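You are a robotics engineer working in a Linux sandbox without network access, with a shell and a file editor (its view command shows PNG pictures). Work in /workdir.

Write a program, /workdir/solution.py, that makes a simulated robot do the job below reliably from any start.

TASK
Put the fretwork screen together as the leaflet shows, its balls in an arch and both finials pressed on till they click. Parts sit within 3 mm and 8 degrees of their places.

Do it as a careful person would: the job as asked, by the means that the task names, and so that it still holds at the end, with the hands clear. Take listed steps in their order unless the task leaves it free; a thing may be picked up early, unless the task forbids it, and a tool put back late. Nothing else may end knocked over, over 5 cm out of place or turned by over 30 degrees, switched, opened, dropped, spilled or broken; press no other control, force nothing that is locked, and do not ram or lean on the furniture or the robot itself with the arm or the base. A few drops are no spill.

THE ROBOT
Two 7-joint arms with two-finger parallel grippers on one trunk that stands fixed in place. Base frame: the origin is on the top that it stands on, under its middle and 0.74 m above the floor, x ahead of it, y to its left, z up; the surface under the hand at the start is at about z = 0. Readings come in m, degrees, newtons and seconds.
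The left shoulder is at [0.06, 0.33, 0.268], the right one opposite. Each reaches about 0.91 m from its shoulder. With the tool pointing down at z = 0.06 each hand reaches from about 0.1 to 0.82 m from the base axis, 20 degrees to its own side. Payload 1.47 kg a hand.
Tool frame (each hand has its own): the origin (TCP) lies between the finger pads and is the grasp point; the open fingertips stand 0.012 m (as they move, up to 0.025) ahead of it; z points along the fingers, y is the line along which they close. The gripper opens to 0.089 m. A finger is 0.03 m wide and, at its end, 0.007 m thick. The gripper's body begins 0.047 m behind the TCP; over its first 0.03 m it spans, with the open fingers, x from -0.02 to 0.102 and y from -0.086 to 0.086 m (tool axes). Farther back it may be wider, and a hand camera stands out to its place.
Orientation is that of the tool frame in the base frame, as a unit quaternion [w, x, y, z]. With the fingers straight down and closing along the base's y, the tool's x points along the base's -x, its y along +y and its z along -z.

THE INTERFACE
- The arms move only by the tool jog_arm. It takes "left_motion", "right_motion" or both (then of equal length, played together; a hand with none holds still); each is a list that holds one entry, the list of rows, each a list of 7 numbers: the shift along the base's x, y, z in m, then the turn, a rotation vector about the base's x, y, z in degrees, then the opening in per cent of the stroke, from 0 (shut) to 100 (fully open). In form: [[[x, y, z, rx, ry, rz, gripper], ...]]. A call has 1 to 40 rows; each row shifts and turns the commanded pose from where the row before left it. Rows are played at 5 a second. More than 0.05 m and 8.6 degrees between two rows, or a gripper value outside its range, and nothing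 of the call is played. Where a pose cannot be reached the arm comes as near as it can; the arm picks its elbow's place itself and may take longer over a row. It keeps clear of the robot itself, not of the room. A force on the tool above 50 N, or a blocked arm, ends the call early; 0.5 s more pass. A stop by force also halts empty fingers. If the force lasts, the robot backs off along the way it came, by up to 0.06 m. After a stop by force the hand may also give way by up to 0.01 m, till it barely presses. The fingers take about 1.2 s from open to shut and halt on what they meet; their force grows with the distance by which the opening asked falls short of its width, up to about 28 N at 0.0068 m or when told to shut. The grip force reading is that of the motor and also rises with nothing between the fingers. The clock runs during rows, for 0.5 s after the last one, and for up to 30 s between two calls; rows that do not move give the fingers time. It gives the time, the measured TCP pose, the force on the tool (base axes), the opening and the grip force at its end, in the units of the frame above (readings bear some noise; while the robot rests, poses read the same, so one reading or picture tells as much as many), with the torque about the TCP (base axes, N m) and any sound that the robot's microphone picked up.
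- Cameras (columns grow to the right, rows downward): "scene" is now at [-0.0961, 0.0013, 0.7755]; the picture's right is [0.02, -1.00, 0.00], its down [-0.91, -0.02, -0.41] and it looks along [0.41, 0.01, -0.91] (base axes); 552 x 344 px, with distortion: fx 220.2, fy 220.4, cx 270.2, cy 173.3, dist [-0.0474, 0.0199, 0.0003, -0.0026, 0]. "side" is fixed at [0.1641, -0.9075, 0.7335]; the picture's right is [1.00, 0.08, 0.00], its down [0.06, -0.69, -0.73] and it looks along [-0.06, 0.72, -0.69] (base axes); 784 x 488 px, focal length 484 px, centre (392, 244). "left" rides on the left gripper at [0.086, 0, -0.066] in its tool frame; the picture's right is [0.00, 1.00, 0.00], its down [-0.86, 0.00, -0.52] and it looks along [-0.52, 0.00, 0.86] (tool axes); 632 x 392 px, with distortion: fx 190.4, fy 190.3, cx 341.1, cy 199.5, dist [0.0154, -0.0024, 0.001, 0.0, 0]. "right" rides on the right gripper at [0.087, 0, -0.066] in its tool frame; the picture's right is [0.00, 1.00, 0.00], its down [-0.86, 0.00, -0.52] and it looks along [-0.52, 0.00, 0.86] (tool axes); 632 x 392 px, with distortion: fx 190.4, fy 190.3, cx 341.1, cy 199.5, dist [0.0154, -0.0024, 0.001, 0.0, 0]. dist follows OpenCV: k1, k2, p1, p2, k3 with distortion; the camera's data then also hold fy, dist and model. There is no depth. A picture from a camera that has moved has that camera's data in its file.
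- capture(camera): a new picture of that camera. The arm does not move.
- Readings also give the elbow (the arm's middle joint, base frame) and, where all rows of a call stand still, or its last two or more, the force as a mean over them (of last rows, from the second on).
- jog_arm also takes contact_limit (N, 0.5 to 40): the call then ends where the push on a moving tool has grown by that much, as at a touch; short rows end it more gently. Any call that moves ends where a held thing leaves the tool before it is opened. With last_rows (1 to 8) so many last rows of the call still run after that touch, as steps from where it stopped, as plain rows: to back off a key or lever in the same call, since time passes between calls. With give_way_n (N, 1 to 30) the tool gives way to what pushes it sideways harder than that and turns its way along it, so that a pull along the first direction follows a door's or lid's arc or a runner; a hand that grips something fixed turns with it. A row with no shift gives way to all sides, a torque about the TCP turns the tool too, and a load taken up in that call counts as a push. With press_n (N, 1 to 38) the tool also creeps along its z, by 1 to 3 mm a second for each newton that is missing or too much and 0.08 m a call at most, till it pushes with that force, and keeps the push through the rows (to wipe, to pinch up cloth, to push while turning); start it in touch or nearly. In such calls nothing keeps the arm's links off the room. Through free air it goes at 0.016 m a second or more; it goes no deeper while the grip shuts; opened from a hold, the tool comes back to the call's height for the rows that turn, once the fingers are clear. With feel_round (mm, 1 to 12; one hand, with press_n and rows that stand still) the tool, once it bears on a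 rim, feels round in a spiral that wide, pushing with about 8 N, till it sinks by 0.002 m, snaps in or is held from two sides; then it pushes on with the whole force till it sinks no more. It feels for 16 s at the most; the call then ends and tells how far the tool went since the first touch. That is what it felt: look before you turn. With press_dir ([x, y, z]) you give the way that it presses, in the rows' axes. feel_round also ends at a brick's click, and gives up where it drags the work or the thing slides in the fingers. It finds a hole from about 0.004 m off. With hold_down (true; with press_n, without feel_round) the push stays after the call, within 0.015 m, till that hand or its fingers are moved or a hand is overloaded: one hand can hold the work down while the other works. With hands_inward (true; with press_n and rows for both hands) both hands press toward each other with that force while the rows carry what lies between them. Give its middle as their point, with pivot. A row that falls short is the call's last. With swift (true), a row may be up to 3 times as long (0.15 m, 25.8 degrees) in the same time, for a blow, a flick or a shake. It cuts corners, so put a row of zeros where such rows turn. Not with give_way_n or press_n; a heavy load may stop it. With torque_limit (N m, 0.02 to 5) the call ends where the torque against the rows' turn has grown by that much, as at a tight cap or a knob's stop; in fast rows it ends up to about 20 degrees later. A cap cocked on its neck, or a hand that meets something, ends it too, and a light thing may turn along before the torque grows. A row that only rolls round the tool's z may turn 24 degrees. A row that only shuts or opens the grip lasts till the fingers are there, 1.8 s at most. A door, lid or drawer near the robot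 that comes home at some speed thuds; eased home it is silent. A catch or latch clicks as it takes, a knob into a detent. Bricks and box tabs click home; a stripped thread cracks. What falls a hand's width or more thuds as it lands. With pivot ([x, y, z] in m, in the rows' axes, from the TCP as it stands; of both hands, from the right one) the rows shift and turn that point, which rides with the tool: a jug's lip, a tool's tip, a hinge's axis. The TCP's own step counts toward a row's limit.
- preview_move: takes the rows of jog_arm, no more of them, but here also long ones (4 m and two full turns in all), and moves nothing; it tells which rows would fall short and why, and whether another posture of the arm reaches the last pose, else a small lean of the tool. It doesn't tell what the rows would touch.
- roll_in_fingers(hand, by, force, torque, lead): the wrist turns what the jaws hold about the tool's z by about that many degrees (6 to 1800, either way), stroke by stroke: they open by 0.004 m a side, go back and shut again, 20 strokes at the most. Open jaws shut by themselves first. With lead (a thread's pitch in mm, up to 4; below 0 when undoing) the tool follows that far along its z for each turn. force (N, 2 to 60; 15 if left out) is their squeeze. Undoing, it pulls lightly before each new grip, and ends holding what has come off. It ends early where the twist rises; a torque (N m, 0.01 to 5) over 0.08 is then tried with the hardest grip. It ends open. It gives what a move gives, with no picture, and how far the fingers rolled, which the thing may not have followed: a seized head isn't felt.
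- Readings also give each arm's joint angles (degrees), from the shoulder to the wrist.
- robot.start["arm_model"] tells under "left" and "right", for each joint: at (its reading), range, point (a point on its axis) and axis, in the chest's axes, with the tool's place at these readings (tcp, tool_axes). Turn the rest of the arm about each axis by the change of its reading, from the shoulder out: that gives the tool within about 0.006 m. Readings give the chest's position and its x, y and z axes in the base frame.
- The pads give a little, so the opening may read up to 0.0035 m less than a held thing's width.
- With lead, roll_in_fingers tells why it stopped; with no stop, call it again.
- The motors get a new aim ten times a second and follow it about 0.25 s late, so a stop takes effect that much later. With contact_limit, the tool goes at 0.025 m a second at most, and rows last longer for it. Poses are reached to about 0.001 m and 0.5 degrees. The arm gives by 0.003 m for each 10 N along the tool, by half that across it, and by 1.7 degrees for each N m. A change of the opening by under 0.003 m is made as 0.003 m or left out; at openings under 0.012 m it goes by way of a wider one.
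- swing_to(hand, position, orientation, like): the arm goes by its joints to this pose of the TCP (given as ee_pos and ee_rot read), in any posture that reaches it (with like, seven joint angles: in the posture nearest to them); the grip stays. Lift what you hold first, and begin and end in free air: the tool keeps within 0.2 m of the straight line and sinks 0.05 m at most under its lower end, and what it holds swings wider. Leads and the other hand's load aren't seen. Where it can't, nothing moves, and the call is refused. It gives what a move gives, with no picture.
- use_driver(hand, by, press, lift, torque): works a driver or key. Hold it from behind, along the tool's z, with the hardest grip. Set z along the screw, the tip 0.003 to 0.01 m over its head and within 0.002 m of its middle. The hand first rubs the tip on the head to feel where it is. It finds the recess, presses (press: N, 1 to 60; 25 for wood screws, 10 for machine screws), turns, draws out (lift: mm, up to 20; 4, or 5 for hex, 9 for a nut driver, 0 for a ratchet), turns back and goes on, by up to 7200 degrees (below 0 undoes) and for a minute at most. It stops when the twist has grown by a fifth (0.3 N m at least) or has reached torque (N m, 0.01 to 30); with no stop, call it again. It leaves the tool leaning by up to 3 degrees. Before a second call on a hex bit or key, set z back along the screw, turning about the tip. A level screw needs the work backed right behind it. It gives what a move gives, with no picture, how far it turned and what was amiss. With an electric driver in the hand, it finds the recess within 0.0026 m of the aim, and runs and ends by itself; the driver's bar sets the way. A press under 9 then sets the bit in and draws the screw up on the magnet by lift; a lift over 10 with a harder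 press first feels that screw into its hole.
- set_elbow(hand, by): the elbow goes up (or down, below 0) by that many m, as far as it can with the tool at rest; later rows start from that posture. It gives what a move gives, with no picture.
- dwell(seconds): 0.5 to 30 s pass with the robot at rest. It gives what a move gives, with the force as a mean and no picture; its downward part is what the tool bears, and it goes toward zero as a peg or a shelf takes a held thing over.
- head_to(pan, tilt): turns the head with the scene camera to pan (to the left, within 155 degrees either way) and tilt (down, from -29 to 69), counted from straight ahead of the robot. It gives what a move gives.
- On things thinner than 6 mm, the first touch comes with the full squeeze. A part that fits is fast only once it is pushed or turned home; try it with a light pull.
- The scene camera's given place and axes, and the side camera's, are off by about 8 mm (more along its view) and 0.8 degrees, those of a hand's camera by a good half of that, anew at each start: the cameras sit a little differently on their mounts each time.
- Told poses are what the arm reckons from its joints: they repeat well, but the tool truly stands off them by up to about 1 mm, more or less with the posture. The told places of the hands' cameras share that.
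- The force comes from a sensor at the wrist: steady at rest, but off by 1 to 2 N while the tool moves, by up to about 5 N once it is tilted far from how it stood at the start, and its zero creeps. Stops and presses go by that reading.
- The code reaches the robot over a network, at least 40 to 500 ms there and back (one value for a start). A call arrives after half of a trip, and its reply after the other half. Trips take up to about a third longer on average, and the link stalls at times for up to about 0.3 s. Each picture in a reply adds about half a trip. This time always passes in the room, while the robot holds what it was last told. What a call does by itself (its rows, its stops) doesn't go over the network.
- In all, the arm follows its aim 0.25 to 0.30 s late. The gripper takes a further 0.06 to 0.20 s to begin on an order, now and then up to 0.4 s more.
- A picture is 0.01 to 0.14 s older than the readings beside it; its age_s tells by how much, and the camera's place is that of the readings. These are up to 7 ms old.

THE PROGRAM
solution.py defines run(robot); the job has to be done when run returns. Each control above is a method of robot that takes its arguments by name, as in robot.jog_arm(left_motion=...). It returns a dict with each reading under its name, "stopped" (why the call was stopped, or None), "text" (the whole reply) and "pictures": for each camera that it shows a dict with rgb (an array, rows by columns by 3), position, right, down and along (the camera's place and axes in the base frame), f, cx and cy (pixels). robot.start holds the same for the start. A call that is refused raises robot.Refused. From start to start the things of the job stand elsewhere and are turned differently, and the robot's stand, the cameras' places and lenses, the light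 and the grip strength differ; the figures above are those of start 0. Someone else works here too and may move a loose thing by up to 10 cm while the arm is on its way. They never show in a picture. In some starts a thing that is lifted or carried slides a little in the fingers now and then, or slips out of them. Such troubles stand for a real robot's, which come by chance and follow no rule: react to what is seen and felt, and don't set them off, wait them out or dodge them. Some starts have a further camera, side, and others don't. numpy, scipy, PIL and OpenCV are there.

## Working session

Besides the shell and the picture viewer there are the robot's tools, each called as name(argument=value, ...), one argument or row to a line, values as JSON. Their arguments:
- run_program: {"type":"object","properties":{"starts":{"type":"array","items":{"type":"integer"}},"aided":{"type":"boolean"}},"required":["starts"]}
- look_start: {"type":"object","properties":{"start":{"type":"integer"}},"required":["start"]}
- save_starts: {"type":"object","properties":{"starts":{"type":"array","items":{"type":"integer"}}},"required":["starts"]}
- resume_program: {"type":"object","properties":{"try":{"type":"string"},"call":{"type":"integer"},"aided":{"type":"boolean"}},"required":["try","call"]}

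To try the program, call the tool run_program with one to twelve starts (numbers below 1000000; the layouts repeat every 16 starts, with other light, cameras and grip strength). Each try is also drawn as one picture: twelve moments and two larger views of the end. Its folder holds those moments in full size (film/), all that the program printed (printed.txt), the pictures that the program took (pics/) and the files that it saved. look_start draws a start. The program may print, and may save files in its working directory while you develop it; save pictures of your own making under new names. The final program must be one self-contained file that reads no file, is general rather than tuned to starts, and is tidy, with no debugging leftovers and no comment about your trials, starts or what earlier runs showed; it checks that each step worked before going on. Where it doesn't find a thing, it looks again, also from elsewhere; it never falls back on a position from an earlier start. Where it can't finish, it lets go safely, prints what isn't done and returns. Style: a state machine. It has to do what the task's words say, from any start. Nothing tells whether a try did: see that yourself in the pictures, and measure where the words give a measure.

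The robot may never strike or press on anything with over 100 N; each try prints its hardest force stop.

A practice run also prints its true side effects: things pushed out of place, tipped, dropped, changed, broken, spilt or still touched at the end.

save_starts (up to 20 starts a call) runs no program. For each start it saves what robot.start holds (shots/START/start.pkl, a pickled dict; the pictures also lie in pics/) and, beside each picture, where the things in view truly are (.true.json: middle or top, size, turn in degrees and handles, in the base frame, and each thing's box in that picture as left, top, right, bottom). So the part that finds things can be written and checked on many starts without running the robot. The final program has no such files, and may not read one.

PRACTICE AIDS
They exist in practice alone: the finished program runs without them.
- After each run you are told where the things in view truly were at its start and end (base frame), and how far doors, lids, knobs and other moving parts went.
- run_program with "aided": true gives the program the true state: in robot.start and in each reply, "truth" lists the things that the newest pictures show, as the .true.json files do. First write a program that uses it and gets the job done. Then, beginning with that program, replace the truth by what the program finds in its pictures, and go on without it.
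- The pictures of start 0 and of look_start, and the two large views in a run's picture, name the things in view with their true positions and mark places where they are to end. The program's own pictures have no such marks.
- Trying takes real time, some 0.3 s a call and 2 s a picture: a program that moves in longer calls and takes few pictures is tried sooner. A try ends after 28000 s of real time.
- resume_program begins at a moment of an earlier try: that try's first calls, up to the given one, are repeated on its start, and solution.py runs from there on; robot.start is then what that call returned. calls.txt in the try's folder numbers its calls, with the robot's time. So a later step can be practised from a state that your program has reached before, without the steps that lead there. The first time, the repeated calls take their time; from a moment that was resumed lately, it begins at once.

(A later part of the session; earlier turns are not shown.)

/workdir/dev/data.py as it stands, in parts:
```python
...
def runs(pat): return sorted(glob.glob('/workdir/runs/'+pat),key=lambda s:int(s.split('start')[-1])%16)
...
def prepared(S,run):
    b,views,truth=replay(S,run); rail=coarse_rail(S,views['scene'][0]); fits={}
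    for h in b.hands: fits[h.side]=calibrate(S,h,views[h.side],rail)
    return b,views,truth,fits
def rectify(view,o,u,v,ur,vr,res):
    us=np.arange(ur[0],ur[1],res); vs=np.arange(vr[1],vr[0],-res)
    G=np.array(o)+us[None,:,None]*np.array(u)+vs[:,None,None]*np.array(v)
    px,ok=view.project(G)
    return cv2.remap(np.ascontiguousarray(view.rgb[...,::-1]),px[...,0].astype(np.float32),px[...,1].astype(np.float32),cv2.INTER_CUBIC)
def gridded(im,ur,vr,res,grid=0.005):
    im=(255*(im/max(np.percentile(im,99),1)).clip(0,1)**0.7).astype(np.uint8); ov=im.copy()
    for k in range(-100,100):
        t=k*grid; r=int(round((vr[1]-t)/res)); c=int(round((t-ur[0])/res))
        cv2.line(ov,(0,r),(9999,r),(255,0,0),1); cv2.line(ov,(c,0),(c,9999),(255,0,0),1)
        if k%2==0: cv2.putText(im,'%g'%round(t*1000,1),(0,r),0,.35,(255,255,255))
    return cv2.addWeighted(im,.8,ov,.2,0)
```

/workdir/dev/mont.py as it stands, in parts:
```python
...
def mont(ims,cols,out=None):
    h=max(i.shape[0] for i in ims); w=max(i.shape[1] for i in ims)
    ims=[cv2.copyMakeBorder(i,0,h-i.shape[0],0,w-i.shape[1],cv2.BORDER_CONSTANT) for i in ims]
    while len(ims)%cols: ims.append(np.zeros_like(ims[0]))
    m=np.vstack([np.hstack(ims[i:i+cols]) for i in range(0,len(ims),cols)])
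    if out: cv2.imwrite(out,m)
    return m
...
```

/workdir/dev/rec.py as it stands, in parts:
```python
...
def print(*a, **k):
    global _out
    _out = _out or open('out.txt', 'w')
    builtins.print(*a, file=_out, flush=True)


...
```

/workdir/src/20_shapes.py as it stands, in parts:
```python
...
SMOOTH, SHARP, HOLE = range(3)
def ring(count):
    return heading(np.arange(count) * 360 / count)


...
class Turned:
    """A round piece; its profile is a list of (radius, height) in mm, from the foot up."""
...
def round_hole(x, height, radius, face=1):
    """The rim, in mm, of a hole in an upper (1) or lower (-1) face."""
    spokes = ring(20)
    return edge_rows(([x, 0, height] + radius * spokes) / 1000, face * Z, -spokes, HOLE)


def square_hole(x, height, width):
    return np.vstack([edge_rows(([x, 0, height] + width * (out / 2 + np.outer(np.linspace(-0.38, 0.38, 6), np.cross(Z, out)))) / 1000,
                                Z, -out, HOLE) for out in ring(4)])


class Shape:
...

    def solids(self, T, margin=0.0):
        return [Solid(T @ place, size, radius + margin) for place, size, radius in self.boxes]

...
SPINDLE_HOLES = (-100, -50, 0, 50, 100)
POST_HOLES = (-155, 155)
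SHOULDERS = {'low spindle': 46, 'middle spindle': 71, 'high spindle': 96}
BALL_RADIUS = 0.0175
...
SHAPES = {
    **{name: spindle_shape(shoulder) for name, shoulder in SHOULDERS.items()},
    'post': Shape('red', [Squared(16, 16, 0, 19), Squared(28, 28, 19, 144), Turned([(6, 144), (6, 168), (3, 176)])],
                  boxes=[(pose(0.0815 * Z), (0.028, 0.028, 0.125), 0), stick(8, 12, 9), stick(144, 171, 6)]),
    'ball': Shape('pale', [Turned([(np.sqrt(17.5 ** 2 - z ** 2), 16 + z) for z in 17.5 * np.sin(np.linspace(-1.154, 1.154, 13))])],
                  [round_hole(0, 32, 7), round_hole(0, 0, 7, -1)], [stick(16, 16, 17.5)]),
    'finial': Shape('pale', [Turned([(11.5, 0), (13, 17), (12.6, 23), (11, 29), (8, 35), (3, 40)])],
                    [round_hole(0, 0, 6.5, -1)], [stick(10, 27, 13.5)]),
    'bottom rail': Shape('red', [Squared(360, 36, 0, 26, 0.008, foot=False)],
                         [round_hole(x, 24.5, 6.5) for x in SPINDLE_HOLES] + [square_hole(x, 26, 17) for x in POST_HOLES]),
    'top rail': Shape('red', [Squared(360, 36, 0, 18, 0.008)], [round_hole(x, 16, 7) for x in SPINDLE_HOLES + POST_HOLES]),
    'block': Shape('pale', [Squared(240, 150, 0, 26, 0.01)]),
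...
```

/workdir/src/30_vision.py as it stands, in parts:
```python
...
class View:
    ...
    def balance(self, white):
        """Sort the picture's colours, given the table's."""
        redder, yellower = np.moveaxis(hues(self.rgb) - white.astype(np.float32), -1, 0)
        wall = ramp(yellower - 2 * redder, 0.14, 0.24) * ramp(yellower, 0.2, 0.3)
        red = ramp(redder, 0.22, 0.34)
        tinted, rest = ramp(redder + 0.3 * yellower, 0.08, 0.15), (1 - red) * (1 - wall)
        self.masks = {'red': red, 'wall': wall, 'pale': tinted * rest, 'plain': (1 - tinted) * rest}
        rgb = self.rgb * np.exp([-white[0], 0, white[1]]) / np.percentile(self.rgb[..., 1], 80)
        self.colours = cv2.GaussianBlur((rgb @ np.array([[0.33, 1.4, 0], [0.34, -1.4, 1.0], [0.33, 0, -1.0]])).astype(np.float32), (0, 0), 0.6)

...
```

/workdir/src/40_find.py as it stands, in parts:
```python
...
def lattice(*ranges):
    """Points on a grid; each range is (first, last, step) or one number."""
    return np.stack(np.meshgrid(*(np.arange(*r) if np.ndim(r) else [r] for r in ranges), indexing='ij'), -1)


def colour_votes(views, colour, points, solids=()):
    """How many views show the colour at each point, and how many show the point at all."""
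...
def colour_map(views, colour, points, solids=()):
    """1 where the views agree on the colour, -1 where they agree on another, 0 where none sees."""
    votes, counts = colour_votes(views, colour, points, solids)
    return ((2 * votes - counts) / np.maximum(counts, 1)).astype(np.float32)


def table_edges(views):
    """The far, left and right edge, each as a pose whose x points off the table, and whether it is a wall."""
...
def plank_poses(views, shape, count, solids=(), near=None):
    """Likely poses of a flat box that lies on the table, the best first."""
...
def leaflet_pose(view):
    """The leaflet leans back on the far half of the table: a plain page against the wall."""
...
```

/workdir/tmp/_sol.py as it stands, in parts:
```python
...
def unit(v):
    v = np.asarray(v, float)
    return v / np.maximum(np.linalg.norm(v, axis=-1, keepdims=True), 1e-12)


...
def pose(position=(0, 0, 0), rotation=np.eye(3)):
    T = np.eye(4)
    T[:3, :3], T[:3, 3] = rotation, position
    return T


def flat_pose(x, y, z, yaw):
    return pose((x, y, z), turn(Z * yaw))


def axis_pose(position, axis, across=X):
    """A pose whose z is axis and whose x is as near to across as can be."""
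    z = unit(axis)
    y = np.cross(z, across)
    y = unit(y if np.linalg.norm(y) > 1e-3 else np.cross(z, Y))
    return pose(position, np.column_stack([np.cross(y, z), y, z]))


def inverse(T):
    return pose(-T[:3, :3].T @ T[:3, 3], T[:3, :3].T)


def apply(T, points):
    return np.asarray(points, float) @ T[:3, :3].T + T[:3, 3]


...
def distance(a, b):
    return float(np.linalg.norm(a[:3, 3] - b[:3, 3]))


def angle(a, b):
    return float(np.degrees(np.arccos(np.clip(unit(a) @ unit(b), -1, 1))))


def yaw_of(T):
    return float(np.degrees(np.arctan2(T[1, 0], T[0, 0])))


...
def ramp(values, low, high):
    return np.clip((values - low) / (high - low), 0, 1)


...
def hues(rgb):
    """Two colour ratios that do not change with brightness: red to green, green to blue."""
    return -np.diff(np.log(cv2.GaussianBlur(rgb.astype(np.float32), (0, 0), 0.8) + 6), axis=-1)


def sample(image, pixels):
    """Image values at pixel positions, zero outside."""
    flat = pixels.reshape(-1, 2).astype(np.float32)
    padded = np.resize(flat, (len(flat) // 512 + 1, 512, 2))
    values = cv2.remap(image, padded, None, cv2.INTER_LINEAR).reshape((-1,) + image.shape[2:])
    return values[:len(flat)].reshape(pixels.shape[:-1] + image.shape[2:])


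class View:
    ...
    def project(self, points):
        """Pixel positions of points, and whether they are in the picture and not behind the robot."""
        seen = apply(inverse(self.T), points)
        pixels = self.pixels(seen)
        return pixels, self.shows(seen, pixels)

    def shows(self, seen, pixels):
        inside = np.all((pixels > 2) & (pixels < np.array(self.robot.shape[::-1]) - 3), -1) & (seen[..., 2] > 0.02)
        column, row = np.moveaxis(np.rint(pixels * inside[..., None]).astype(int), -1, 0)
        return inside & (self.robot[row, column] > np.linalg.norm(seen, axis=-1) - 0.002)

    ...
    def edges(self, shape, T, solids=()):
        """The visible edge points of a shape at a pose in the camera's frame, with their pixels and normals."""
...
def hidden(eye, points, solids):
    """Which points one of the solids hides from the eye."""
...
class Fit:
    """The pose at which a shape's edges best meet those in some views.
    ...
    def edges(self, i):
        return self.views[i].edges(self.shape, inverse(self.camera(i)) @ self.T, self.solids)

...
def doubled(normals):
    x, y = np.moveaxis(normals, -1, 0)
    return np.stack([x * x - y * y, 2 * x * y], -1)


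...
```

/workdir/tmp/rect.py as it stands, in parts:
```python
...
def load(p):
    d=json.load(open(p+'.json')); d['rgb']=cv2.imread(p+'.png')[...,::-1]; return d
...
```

View /workdir/tmp/m.png

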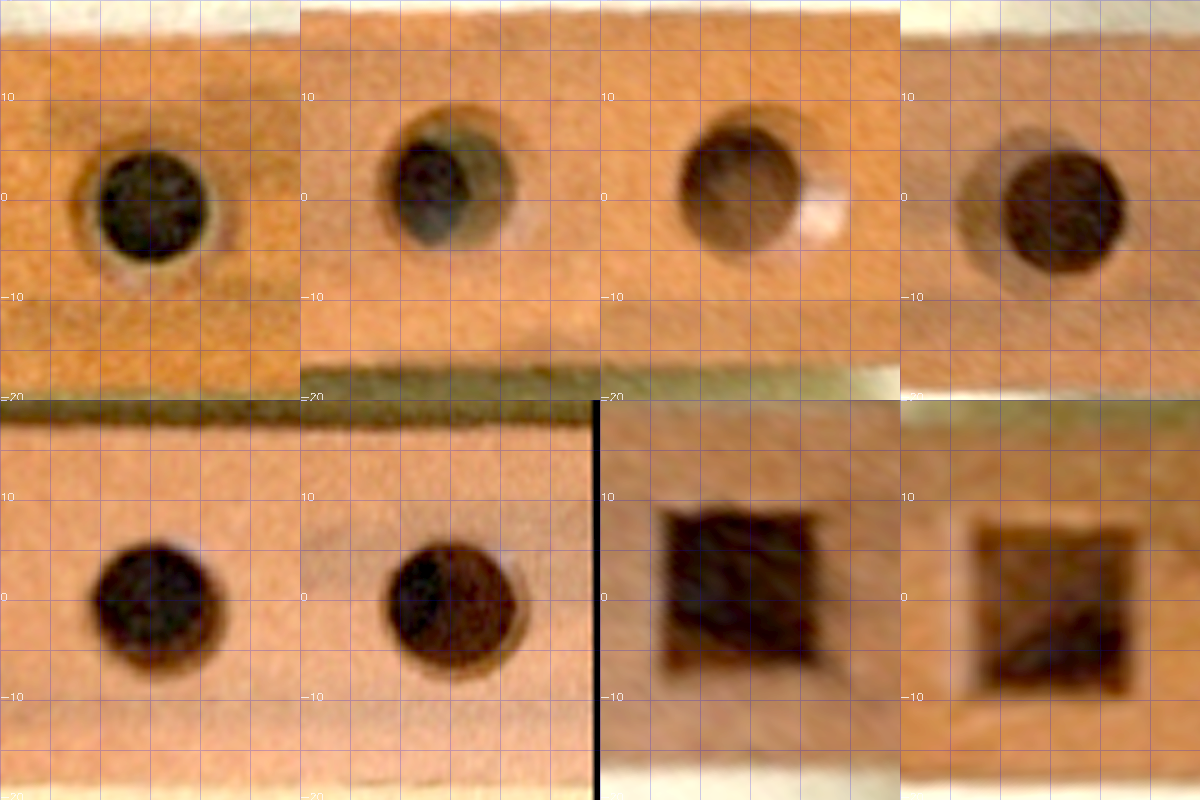

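```bash
cd /workdir && python3 - <<'E'
import re
p='src/20_shapes.py'; s=open(p).read()
s=s.replace("Turned([(11.5, 0), (13, 17), (12.6, 23), (11, 29), (8, 35), (3, 40)])","Turned([(12.2, 0), (13, 15), (12.4, 17), (12.5, 23), (11.1, 29), (8.1, 35), (2.5, 40)])")
s=s.replace("[round_hole(x, 24.5, 6.5) for x in SPINDLE_HOLES] + [square_hole(x, 26, 17) for x in POST_HOLES]","[round_hole(x, 24.5, 6.4) for x in SPINDLE_HOLES] + [square_hole(x, 25, 16.7) for x in POST_HOLES]")
s=s.replace("[round_hole(x, 16, 7) for x in SPINDLE_HOLES + POST_HOLES]","[round_hole(x, 16, 6.5) for x in SPINDLE_HOLES + POST_HOLES]")
s=s.replace("'low spindle': 46,","'low spindle': 45,")
s=s.replace('''    def solids(self, T, margin=0.0):''','''    def centred(self, middle, axis, across=X):
        """The pose with this middle and axis."""
        return axis_pose(middle - unit(axis) * self.middle[2], axis, across)

    def solids(self, T, margin=0.0):''')
open(p,'w').write(s)
p='src/40_find.py'; s=open(p).read()
s+='''

def witnesses(views, point, solids=(), count=4):
    """The nearest views that show a point and what is round it."""
    around = point + 0.015 * np.vstack([ring(6), Z])
    clear = [view for view in views if view.project(around)[1].all() and hidden(view.eye, around, solids).sum() < 3]
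    return sorted(clear, key=lambda view: np.linalg.norm(view.eye - point) / view.focal[0])[:count]


def sightings(views, shape, axes, places, solids=()):
    """How clearly the views show a shape's outline with its middle at each place and along each axis."""
    scores = np.zeros((len(places), len(axes)))
    tiles = np.floor(places[:, :2] / 0.04) @ [1, 1000]
    for tile in np.unique(tiles):
        members = tiles == tile
        middle = places[members].mean(0)
        chosen = witnesses(views, middle, solids)
        for view in chosen:
            shifts = (view.project(places[members])[0] - view.project(middle)[0])[:, None]
            flow = view.flow(1.0 if np.linalg.norm(view.eye - middle) > 0.22 else 2.0)
            for i, axis in enumerate(axes):
                _, pixels, normals, kinds = view.edges(shape, inverse(view.T) @ shape.centred(middle, axis))
                pixels, normals = pixels[kinds == SMOOTH][::2], normals[kinds == SMOOTH][::2]
                if len(pixels) > 5:
                    edge = (sample(flow, pixels + shifts) * doubled(normals)).sum(-1)
                    inside = sample(view.masks[shape.colour], pixels - 2.5 * normals + shifts)
                    scores[members, i] += (edge * (0.3 + 0.7 * inside)).mean(1) / (len(chosen) + 0.3)
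    return scores


def peaks(places, scores, apart, least, count):
    """Indices of the best scores whose places lie apart."""
    scores, found = scores.copy(), []
    while len(found) < count and len(scores) and scores.max() > least:
        found.append(int(scores.argmax()))
        scores[np.linalg.norm((places - places[found[-1]])[:, :2], axis=1) < apart] = -np.inf
    return found


def hole_axis(views, centre):
    """The direction of a ball's bore, and how plainly its dark mouth shows."""
    axes = np.vstack([np.cos(np.radians(tilt)) * Z + np.sin(np.radians(tilt)) * ring(max(1, int(45 * np.sin(np.radians(tilt)))))
                      for tilt in range(0, 91, 7)])
    frames = np.array([axis_pose(centre, axis)[:3, :3] for axis in axes])
    darkness, weight = np.zeros((2, len(axes)))
    for view, end in itertools.product(views, (1, -1)):
        light = np.log(np.maximum(view.colours[..., 0], 0.02))
        mouth, rim = (sample(light, view.project(centre + (radius * ring(10) + end * height * Z) @ np.swapaxes(frames, 1, 2))[0])
                      for radius, height in ((0.004, 0.016), (0.0105, 0.014)))
        facing = ramp(unit(view.eye - centre - 0.016 * end * axes) @ np.ones(3) * 0 + (unit(view.eye - centre - 0.016 * end * axes) * end * axes).sum(1), 0.25, 0.7)
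        darkness += facing * np.clip(np.percentile(rim, 30, axis=1) - mouth.mean(1), -0.2, 0.6)
        weight += facing
    plainness = darkness / (weight + 0.5)
    return axes[plainness.argmax()], float(plainness.max())


def upright_places(views, count, solids=(), near=None):
    """Where red things stand upright on the table."""
    step = 0.004
    places = lattice((0.02, 0.6, step), (-0.8, 0.8, step), 0).reshape(-1, 3)
    if near is not None:
        places = places[np.linalg.norm(places[:, :2] - near[:2], axis=1) < 0.25]
    for heights in ((0.09,), (0.04, 0.07, 0.1, 0.125, 0.15)):
        votes, counts = colour_votes(views, 'red', places[:, None] + np.outer(heights, Z), solids)
        scores = votes.sum(1) / (counts.sum(1) + 0.5 * len(heights))
        places, scores = places[scores > 0.3], scores[scores > 0.3]
    return [(scores[i], places[i]) for i in peaks(places, scores, 0.035, 0.4, count)]
'''
s=s.replace("unit(view.eye - centre - 0.016 * end * axes) @ np.ones(3) * 0 + ","")
open(p,'w').write(s)
E
cat > tmp/det.py <<'E'
import sys,time; sys.path.insert(0,'dev')
from data import *
S=build.load()
for run in runs(sys.argv[1]):
    b,views,truth,fits=prepared(S,run); vs=views['left']+views['right']; head=views['scene'][0]
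    T={}
    for t in truth: T.setdefault(t['name'],[]).append(t)
    rail=fits['left'].T
    b.hands[0].bench.edges=[(e,w,0) for e,w in S.table_edges([head])]
    leaf=S.leaflet_pose(head)[1]; screens=S.MAST+S.SHAPES['leaflet'].solids(leaf)
    t0=time.time()
    ups=S.upright_places(vs,9,screens)
    tr=np.array([t['centre'] for t in truth if 'spindle' in t['name'] or 'post' in t['name']])
    print(run[-10:],'ups',' '.join('%.2f/%.0f'%(s,1000*np.linalg.norm((tr-p)[:,:2],axis=1).min()) for s,p in ups),'%.1fs'%(time.time()-t0))
    t0=time.time()
    c=np.mean([p for s,p in ups[:7]],0)
    for name,key,near in (('block','drying block',S.pose(c)),('board','peg board',None),('top rail','top rail',None)):
        sh=S.SHAPES[name]
        cands=S.plank_poses(vs,sh,1 if near is not None else 2,screens,near)
        if name=='board': cands=[x for x in cands if S.distance(x[1],S.pose(c))>.1]
        if name=='top rail': cands=[x for x in cands if S.distance(x[1],rail)>.03]
        sc,P=cands[0]
        w=S.witnesses(vs,P[:3,3]+sh.high[2]*S.Z,screens,5)
        f=S.Fit(sh,P,w,(6,6,.3,.1,.1,3),reach=.008,solids=screens)
        t=T.get(key,[None])[0]
        print('  ',name,'%.2f q%.2f'%(sc,f.quality),len(w),t and ((f.T[:2,3]-t['centre'][:2])*1000).round(1),t and round((S.yaw_of(f.T)-t['yaw']+90)%180-90,1),end='')
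        if name=='board': board=f.T
    print('  %.1fs'%(time.time()-t0)); t0=time.time()
    grid=S.lattice((0.03,.55,.0025),(-.82,.82,.0025),0).reshape(-1,3)
    for e,w,m in b.hands[0].bench.edges: grid=grid[S.apply(S.inverse(e),grid)[:,0]<-.01]
    on=np.all(np.abs(S.apply(S.inverse(board),grid)[:,:2])<S.SHAPES['board'].high[:2],1); grid[on,2]=.012
    grid=grid[np.linalg.norm(grid[:,:2]-c[:2],axis=1)>.1]
    grid=grid[S.colour_map(vs,'pale',grid+.017*S.Z)>.3]
    cands=[]
    for name,axes,h in (('ball',[S.Z],.0165),('finial',[S.Z],.02),('finial',S.unit(S.ring(18)-.1*S.Z),.0125)):
        sc=S.sightings(vs,S.SHAPES[name],axes,grid+h*S.Z,screens)
        cands+=[(sc[i].max(),name,grid[i]+h*S.Z,axes[sc[i].argmax()]) for i in S.peaks(grid,sc.max(1),.02,.05,12)]
    t1=time.time()
    P=np.array([x[2] for x in cands]); line=[]
    for i in S.peaks(P,np.array([x[0] for x in cands]),.022,0,11):
        sc,name,p,ax=cands[i]; sh=S.SHAPES[name]; w=S.witnesses(vs,p,screens,5); pl=0
        if name=='ball': ax,pl=S.hole_axis(w,p)
        f=S.Fit(sh,sh.centred(p,ax),w,(3,3,1.5,10,10,10),reach=.004,solids=screens)
        m=S.apply(f.T,sh.middle); t=min(truth,key=lambda t:np.linalg.norm(m-t['centre'])); d=np.linalg.norm(m-t['centre'])
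        tilt=S.angle(f.T[:3,2],S.Z)
        line.append('%s%s %.2f q%.2f h%.2f d%.0f t%.0f/%d'%('' if name in t['name'] and d<.01 else 'X',name[0],sc,f.quality,pl,d*1000,tilt,t['tilt']))
    print('  ',len(grid),'%.1f+%.1fs'%(t1-t0,time.time()-t1),' | '.join(line))
E
python3 tmp/det.py '009*'
```

```text
009_start0 ups 0.91/2 0.90/3 0.88/4 0.86/1 0.85/1 0.83/6 0.83/1 0.63/426 0.63/328 1.0s
   block 0.54 q0.28 5 [  6.6 -34.2] -0.1   board 1.24 q0.80 5 [-0.2  0.4] 0.1   top rail 1.36 q0.94 5 [0.6 0.4] -0.0  2.8s
   8092 4.9+0.5s b 0.66 q0.91 h0.55 d1 t1/0 | b 0.65 q0.87 h0.47 d2 t67/65 | b 0.51 q0.80 h0.55 d1 t2/0 | f 0.49 q0.76 h0.00 d1 t94/96 | b 0.49 q0.78 h0.52 d1 t4/0 | f 0.47 q0.86 h0.00 d1 t94/96 | Xf 0.38 q0.36 h0.00 d92 t92/0 | b 0.38 q0.69 h0.55 d1 t1/0 | Xf 0.28 q0.27 h0.00 d78 t96/0 | Xf 0.28 q0.24 h0.00 d155 t100/0 | Xf 0.27 q0.26 h0.00 d73 t84/96
009_start1 ups 0.96/2 0.95/1 0.95/1 0.95/5 0.95/6 0.95/4 0.93/1 0.60/172 0.57/136 1.0s
   block 0.64 q0.30 5 [ -6.7 -32. ] -0.1   board 1.29 q0.88 5 [-0.3 -0.2] 0.1   top rail 1.21 q0.88 5 [-1.8 -0.6] 0.3  2.9s
   9960 6.1+0.5s b 0.62 q0.89 h0.55 d1 t1/0 | b 0.55 q0.80 h0.55 d1 t1/0 | b 0.55 q0.81 h0.53 d1 t3/0 | f 0.54 q0.85 h0.00 d1 t99/97 | b 0.53 q0.78 h0.52 d1 t4/0 | f 0.44 q0.79 h0.00 d1 t94/96 | Xf 0.37 q0.37 h0.00 d107 t99/96 | Xf 0.32 q0.37 h0.00 d114 t98/0 | b 0.30 q0.62 h0.55 d0 t2/0 | Xf 0.30 q0.31 h0.00 d122 t7/0 | Xf 0.30 q0.43 h0.00 d77 t93/0
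009_start2 ups 0.96/5 0.95/1 0.93/1 0.93/6 0.92/7 0.92/1 0.88/4 0.66/31 0.57/171 0.8s
   block 0.58 q0.36 5 [  1.  -35.2] -0.4   board 1.16 q0.90 5 [-0.2  0.7] 0.1   top rail 1.37 q0.90 5 [-0.4  0.4] 0.3  2.7s
   7851 5.3+0.5s b 0.69 q0.92 h0.55 d1 t1/0 | b 0.60 q0.90 h0.55 d2 t1/0 | b 0.54 q0.74 h0.41 d1 t2/0 | b 0.49 q0.79 h0.55 d1 t1/0 | b 0.49 q0.77 h0.54 d1 t1/0 | Xf 0.38 q0.49 h0.00 d90 t92/0 | f 0.38 q0.68 h0.00 d1 t95/96 | f 0.37 q0.59 h0.00 d1 t92/96 | Xf 0.36 q0.37 h0.00 d113 t101/0 | Xf 0.25 q0.27 h0.00 d55 t90/96 | Xf 0.25 q0.17 h0.00 d51 t98/0
009_start3 ups 0.97/5 0.96/2 0.96/1 0.96/7 0.94/3 0.94/2 0.93/1 0.71/37 0.66/186 0.9s
   block 0.58 q0.38 5 [  2.3 -28.9] -0.4   board 0.74 q0.61 5 [ 0.4 -0.4] -0.0   top rail 1.32 q0.84 5 [ 0.1 -1.8] 0.2  2.8s
   6039 4.7+0.4s b 0.53 q0.82 h0.55 d1 t2/0 | b 0.48 q0.82 h0.54 d1 t1/0 | b 0.45 q0.67 h0.55 d1 t3/0 | b 0.39 q0.71 h0.51 d1 t3/0 | Xf 0.38 q0.41 h0.00 d114 t103/0 | Xf 0.34 q0.31 h0.00 d91 t97/0 | f 0.33 q0.59 h0.00 d2 t97/96 | Xf 0.29 q0.22 h0.00 d17 t93/0 | Xf 0.29 q0.26 h0.00 d90 t88/0 | Xf 0.28 q0.27 h0.00 d80 t93/0 | Xf 0.27 q0.29 h0.00 d75 t87/0
009_start4 ups 0.96/1 0.96/2 0.96/4 0.95/3 0.95/1 0.95/13 0.92/4 0.71/23 0.57/38 1.0s
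   block 0.63 q0.31 5 [  3.5 -36. ] -0.2   board 0.87 q0.54 5 [ 1.7 11. ] 0.5   top rail 1.50 q0.95 5 [-0.2 -0.5] 0.2  2.8s
   6866 4.8+0.5s b 0.55 q0.95 h0.18 d1 t64/65 | f 0.52 q0.90 h0.00 d1 t96/96 | b 0.49 q0.77 h0.55 d3 t2/0 | b 0.44 q0.69 h0.54 d2 t2/0 | b 0.43 q0.77 h0.51 d2 t3/0 | f 0.40 q0.77 h0.00 d2 t95/96 | b 0.34 q0.68 h0.54 d2 t2/0 | Xf 0.29 q0.32 h0.00 d120 t105/0 | Xf 0.27 q0.35 h0.00 d90 t89/0 | Xf 0.26 q0.39 h0.00 d45 t96/65 | Xf 0.24 q0.27 h0.00 d65 t94/0
09_start21 ups 0.94/4 0.93/5 0.92/2 0.92/2 0.89/4 0.88/1 0.83/6 0.61/32 0.58/177 0.9s
   block 0.61 q0.35 5 [ -7.8 -32.2] -0.0   board 1.10 q0.84 5 [-0.6  0.1] 0.3   top rail 1.26 q0.88 5 [-1.2 -0.2] 0.4  2.8s
   8941 5.1+0.5s b 0.65 q0.89 h0.53 d1 t0/0 | b 0.60 q0.89 h0.55 d1 t0/0 | b 0.51 q0.78 h0.52 d1 t4/0 | b 0.48 q0.80 h0.53 d3 t57/57 | b 0.46 q0.77 h0.53 d1 t5/0 | f 0.42 q0.70 h0.00 d1 t95/96 | f 0.39 q0.37 h0.00 d9 t104/96 | Xf 0.31 q0.35 h0.00 d107 t105/57 | Xf 0.27 q0.18 h0.00 d77 t94/0 | Xf 0.26 q0.27 h0.00 d55 t85/0 | Xf 0.26 q0.23 h0.00 d78 t97/0
009_start6 ups 0.96/1 0.96/4 0.95/1 0.95/2 0.95/1 0.94/6 0.91/1 0.66/34 0.59/31 0.9s
   block 0.62 q0.36 5 [  2.  -28.7] -0.6   board 1.15 q0.89 5 [ 1.2 -0.3] -0.1   top rail 1.38 q0.74 4 [-0.3 -0.1] -0.0  2.7s
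   7993 5.3+0.5s f 0.63 q0.81 h0.00 d1 t95/96 | b 0.58 q0.94 h0.55 d1 t1/0 | b 0.55 q0.75 h0.55 d1 t3/0 | f 0.54 q0.82 h0.00 d2 t3/0 | b 0.53 q0.72 h0.51 d1 t6/0 | b 0.47 q0.77 h0.28 d2 t85/90 | b 0.35 q0.54 h0.54 d1 t6/0 | Xf 0.35 q0.46 h0.00 d89 t93/0 | Xf 0.27 q0.31 h0.00 d115 t97/0 | Xf 0.27 q0.37 h0.00 d99 t83/0 | Xf 0.26 q0.22 h0.00 d76 t101/0
09_start23 ups 0.97/4 0.96/1 0.95/5 0.95/2 0.94/4 0.93/3 0.92/3 0.80/1204 0.80/1199 1.2s
   block 0.31 q0.12 5 [ -1.6 -26.9] -5.3   board 1.39 q0.86 5 [0.6 1.6] 0.2   top rail 1.34 q0.88 5 [-0.1  0.1] 0.1  2.9s
   10211 6.1+0.5s b 0.69 q0.84 h0.54 d2 t1/180 | b 0.67 q0.87 h0.55 d2 t1/0 | b 0.66 q0.86 h0.51 d2 t3/0 | b 0.65 q0.84 h0.55 d2 t1/0 | f 0.54 q0.85 h0.00 d1 t94/96 | b 0.53 q0.70 h0.54 d2 t1/0 | f 0.52 q0.81 h0.00 d2 t98/96 | Xf 0.34 q0.35 h0.00 d89 t93/0 | Xf 0.33 q0.31 h0.00 d106 t107/96 | Xf 0.33 q0.37 h0.00 d118 t94/0 | Xf 0.33 q0.00 h0.00 d136 t0/0
```

```bash
cd /workdir && cat > tmp/a.py <<'E'
import sys; sys.path.insert(0,'dev')
from data import *
S=build.load()
out=[]
for run in ('009_start3','009_start21'):
    b,views,truth,fits=prepared(S,'/workdir/runs/'+run)
    for v in views['right'][4:7]:
        im=np.ascontiguousarray(v.rgb[:260,80:560,::-1]); m=(np.dstack([v.masks['wall'],v.masks['pale'],v.masks['red']])*255).astype(np.uint8)[:260,80:560]
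        out.append(np.vstack([im,m]))
mont(out,3,'tmp/m.png')
E
python3 tmp/a.py
```

```text
(no output)
```

View /workdir/tmp/m.png

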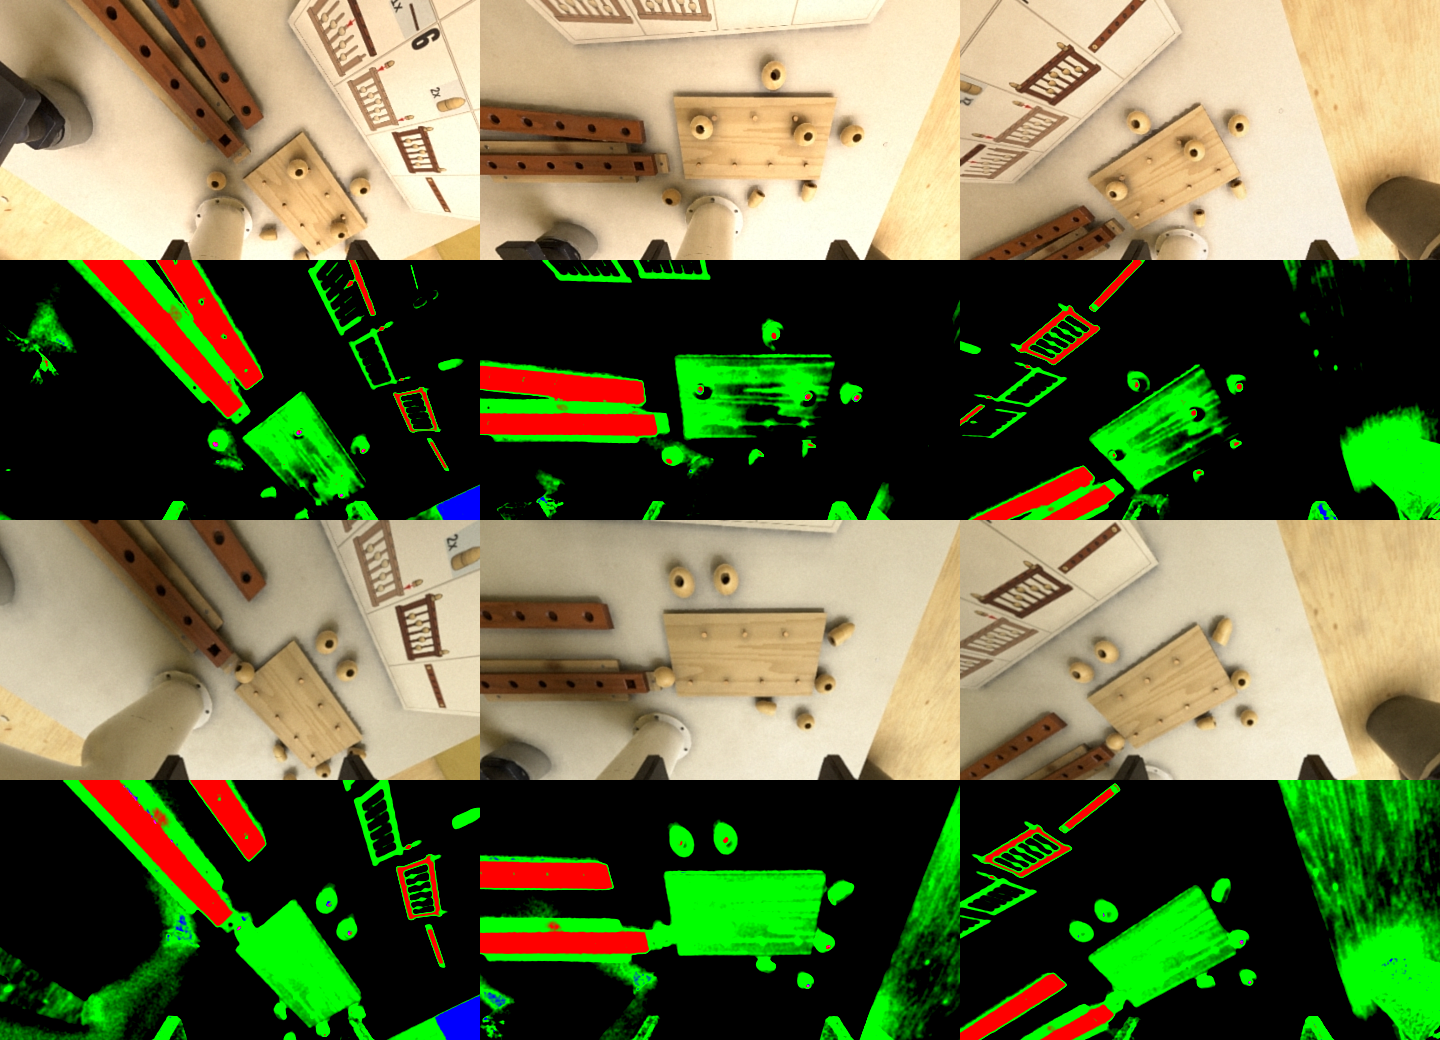

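```bash
cd /workdir && cat > tmp/a.py <<'E'
import sys; sys.path.insert(0,'dev')
from data import *
S=build.load()
for run in runs('009*'):
    b,views,truth,fits=prepared(S,run)
    for side,idx,key in (('right',5,'peg board'),('left',5,'drying block')):
        t=[t for t in truth if t['name']==key]
        if not t: continue
        t=t[0]; v=views[side][idx]; P=S.flat_pose(*t['centre'][:2],t['foot_top_z'][1] if side=='left' else .012,t['yaw'])
        known=b.whites[side]; white=np.median([w for w,_ in sorted(known,key=lambda i:-i[1])[:len(known)//2+1]],0)
        h=S.hues(v.rgb)-white
        def at(pts):
            px,ok=v.project(pts); px=px[ok]
            hh=S.sample(h.astype(np.float32),px)
            return '%s r%s y%s'%(np.median(S.sample(v.rgb.astype(np.float32),px),0).round().astype(int),np.percentile(hh[:,0],[10,50,70]).round(2),np.percentile(hh[:,1],[10,50,70]).round(2))
        print(run[-7:],side[0],white.round(2),'wood',at(S.apply(P,S.lattice((-.11,.11,.005),(-.06,.06,.005),0))),'| table',at(S.apply(P,S.lattice((-.11,.11,.005),(.1,.13,.005),-P[2,3]))))
E
python3 tmp/a.py
```

```text
_start0 r [0.06 0.2 ] wood [172 145  95] r[0.08 0.1  0.11] y[0.15 0.19 0.22] | table [192 182 154] r[-0.03 -0.02 -0.01] y[-0.06 -0.05 -0.04]
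_start0 l [0.08 0.23] wood [87 61 27] r[0.16 0.22 0.26] y[0.26 0.46 0.6 ] | table [119 104  69] r[0.01 0.05 0.06] y[0.05 0.16 0.19]
_start1 r [0.08 0.19] wood [176 146  97] r[0.09 0.1  0.11] y[0.15 0.19 0.21] | table [189 173 145] r[-0.02 -0.01 -0.01] y[-0.05 -0.04 -0.03]
numpy/_core/fromnumeric.py:3860: RuntimeWarning: Mean of empty slice.
  return _methods._mean(a, axis=axis, dtype=dtype,
numpy/_core/_methods.py:136: RuntimeWarning: invalid value encountered in divide
  ret = um.true_divide(
/workdir/tmp/a.py:15: RuntimeWarning: invalid value encountered in cast
  return '%s r%s y%s'%(np.median(S.sample(v.rgb.astype(np.float32),px),0).round().astype(int),np.percentile(hh[:,0],[10,50,70]).round(2),np.percentile(hh[:,1],[10,50,70]).round(2))
Traceback (most recent call last):
  File "/workdir/tmp/a.py", line 16, in <module>
    print(run[-7:],side[0],white.round(2),'wood',at(S.apply(P,S.lattice((-.11,.11,.005),(-.06,.06,.005),0))),'| table',at(S.apply(P,S.lattice((-.11,.11,.005),(.1,.13,.005),-P[2,3]))))
                                                                                                                       ~~^^^^^^^^^^^^^^^^^^^^^^^^^^^^^^^^^^^^^^^^^^^^^^^^^^^^^^^^^^^^^
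  File "/workdir/tmp/a.py", line 15, in at
    return '%s r%s y%s'%(np.median(S.sample(v.rgb.astype(np.float32),px),0).round().astype(int),np.percentile(hh[:,0],[10,50,70]).round(2),np.percentile(hh[:,1],[10,50,70]).round(2))
                                                                                                ~~~~~~~~~~~~~^^^^^^^^^^^^^^^^^^^^
IndexError: index -1 is out of bounds for axis 0 with size 0
```

```bash
cd /workdir && sed -i 's/px,ok=v.project(pts); px=px\[ok\]/px,ok=v.project(pts); px=px[ok]\n            if not len(px): return "-"/' tmp/a.py && python3 tmp/a.py
```

```text
_start0 r [0.06 0.2 ] wood [172 145  95] r[0.08 0.1  0.11] y[0.15 0.19 0.22] | table [192 182 154] r[-0.03 -0.02 -0.01] y[-0.06 -0.05 -0.04]
_start0 l [0.08 0.23] wood [87 61 27] r[0.16 0.22 0.26] y[0.26 0.46 0.6 ] | table [119 104  69] r[0.01 0.05 0.06] y[0.05 0.16 0.19]
_start1 r [0.08 0.19] wood [176 146  97] r[0.09 0.1  0.11] y[0.15 0.19 0.21] | table [189 173 145] r[-0.02 -0.01 -0.01] y[-0.05 -0.04 -0.03]
_start1 l [0.08 0.2 ] wood [121  93  55] r[0.14 0.17 0.2 ] y[0.22 0.29 0.34] | table -
_start2 r [0.07 0.19] wood [206 174 117] r[0.08 0.1  0.1 ] y[0.15 0.19 0.21] | table [210 200 170] r[-0.02 -0.01 -0.01] y[-0.05 -0.04 -0.03]
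_start2 l [0.1  0.25] wood [111  83  47] r[0.13 0.16 0.23] y[0.2  0.28 0.37] | table [133 116  79] r[0.01 0.03 0.04] y[0.04 0.1  0.13]
_start3 r [0.14 0.23] wood [242 191 127] r[0.03 0.09 0.1 ] y[0.12 0.17 0.19] | table [247 220 181] r[-0.07 -0.02 -0.02] y[-0.08 -0.04 -0.04]
_start3 l [0.14 0.25] wood [125  90  51] r[0.12 0.17 0.23] y[0.19 0.28 0.39] | table [152 128  87] r[-0.    0.03  0.03] y[0.01 0.12 0.14]
_start4 r [0.11 0.23] wood [223 182 118] r[0.06 0.09 0.1 ] y[0.14 0.18 0.2 ] | table [236 215 178] r[-0.04 -0.03 -0.02] y[-0.05 -0.04 -0.03]
_start4 l [0.08 0.21] wood [148 115  70] r[0.12 0.16 0.21] y[0.21 0.26 0.33] | table [162 144 103] r[0.01 0.03 0.04] y[0.03 0.12 0.13]
start21 r [0.08 0.21] wood [204 170 114] r[0.08 0.1  0.1 ] y[0.13 0.17 0.19] | table [214 192 157] r[-0.03 -0.01  0.06] y[-0.06 -0.06  0.11]
start21 l [0.06 0.25] wood [125  99  58] r[0.13 0.16 0.21] y[0.2  0.26 0.33] | table [161 149 107] r[0.   0.02 0.03] y[0.02 0.06 0.09]
_start6 r [0.06 0.21] wood [191 163 109] r[0.08 0.09 0.1 ] y[0.14 0.18 0.2 ] | table [203 192 163] r[-0.03 -0.02 -0.01] y[-0.06 -0.05 -0.05]
_start6 l [0.08 0.22] wood [113  86  51] r[0.13 0.16 0.23] y[0.19 0.27 0.35] | table [137 120  85] r[0.01 0.03 0.04] y[0.04 0.1  0.12]
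start23 r [0.1  0.22] wood [129  97  54] r[0.14 0.16 0.18] y[0.25 0.33 0.38] | table [166 148 115] r[-0.01  0.01  0.01] y[-0.03  0.01  0.03]
start23 l [0.1  0.19] wood [78 53 22] r[0.18 0.24 0.29] y[0.34 0.52 0.68] | table [116 100  73] r[0.03 0.04 0.04] y[0.09 0.11 0.12]
```

```bash
cd /workdir && python3 - <<'E'
p='src/30_vision.py'; s=open(p).read()
s=s.replace("""        tinted, rest = ramp(redder + 0.3 * yellower, 0.08, 0.15), (1 - red) * (1 - wall)
""","""        glaring = ramp(cv2.blur(self.rgb.max(-1).astype(np.float32), (3, 3)), 215, 240) * ramp(yellower, 0.02, 0.09)
        tinted, rest = np.maximum(ramp(redder + 0.3 * yellower, 0.08, 0.15), glaring), (1 - red) * (1 - wall)
""")
open(p,'w').write(s)
E
cat > tmp/a.py <<'E'
import sys; sys.path.insert(0,'dev')
from data import *
S=build.load()
out=[]
b,views,truth,fits=prepared(S,'/workdir/runs/010_start0')
R=fits['right'].T
for i,z in ((1,.012),(3,.012),(16,.012),(17,.012)):
    v=views['right'][i]; print(S.apply(S.inverse(R),v.eye).round(3))
    ur=(-.23,.23); vr=(-.06,.06)
    im=rectify(v,S.apply(R,[0,0,z]),R[:3,0],R[:3,1],ur,vr,.00033)
    im=gridded(im,ur,vr,.00033,.01)
    for k in range(-20,21,4): cv2.putText(im,str(k*10),(int((k*.01+.23)/.00033),12),0,.4,(255,255,255))
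    out.append(im)
mont(out[:3],1,'tmp/m.png')
E
python3 tmp/a.py
```

```text
[-0.003 -0.143  0.312]
[ 0.004 -0.112  0.324]
[ 0.005 -0.013  0.17 ]
[-0.124 -0.014  0.169]
```

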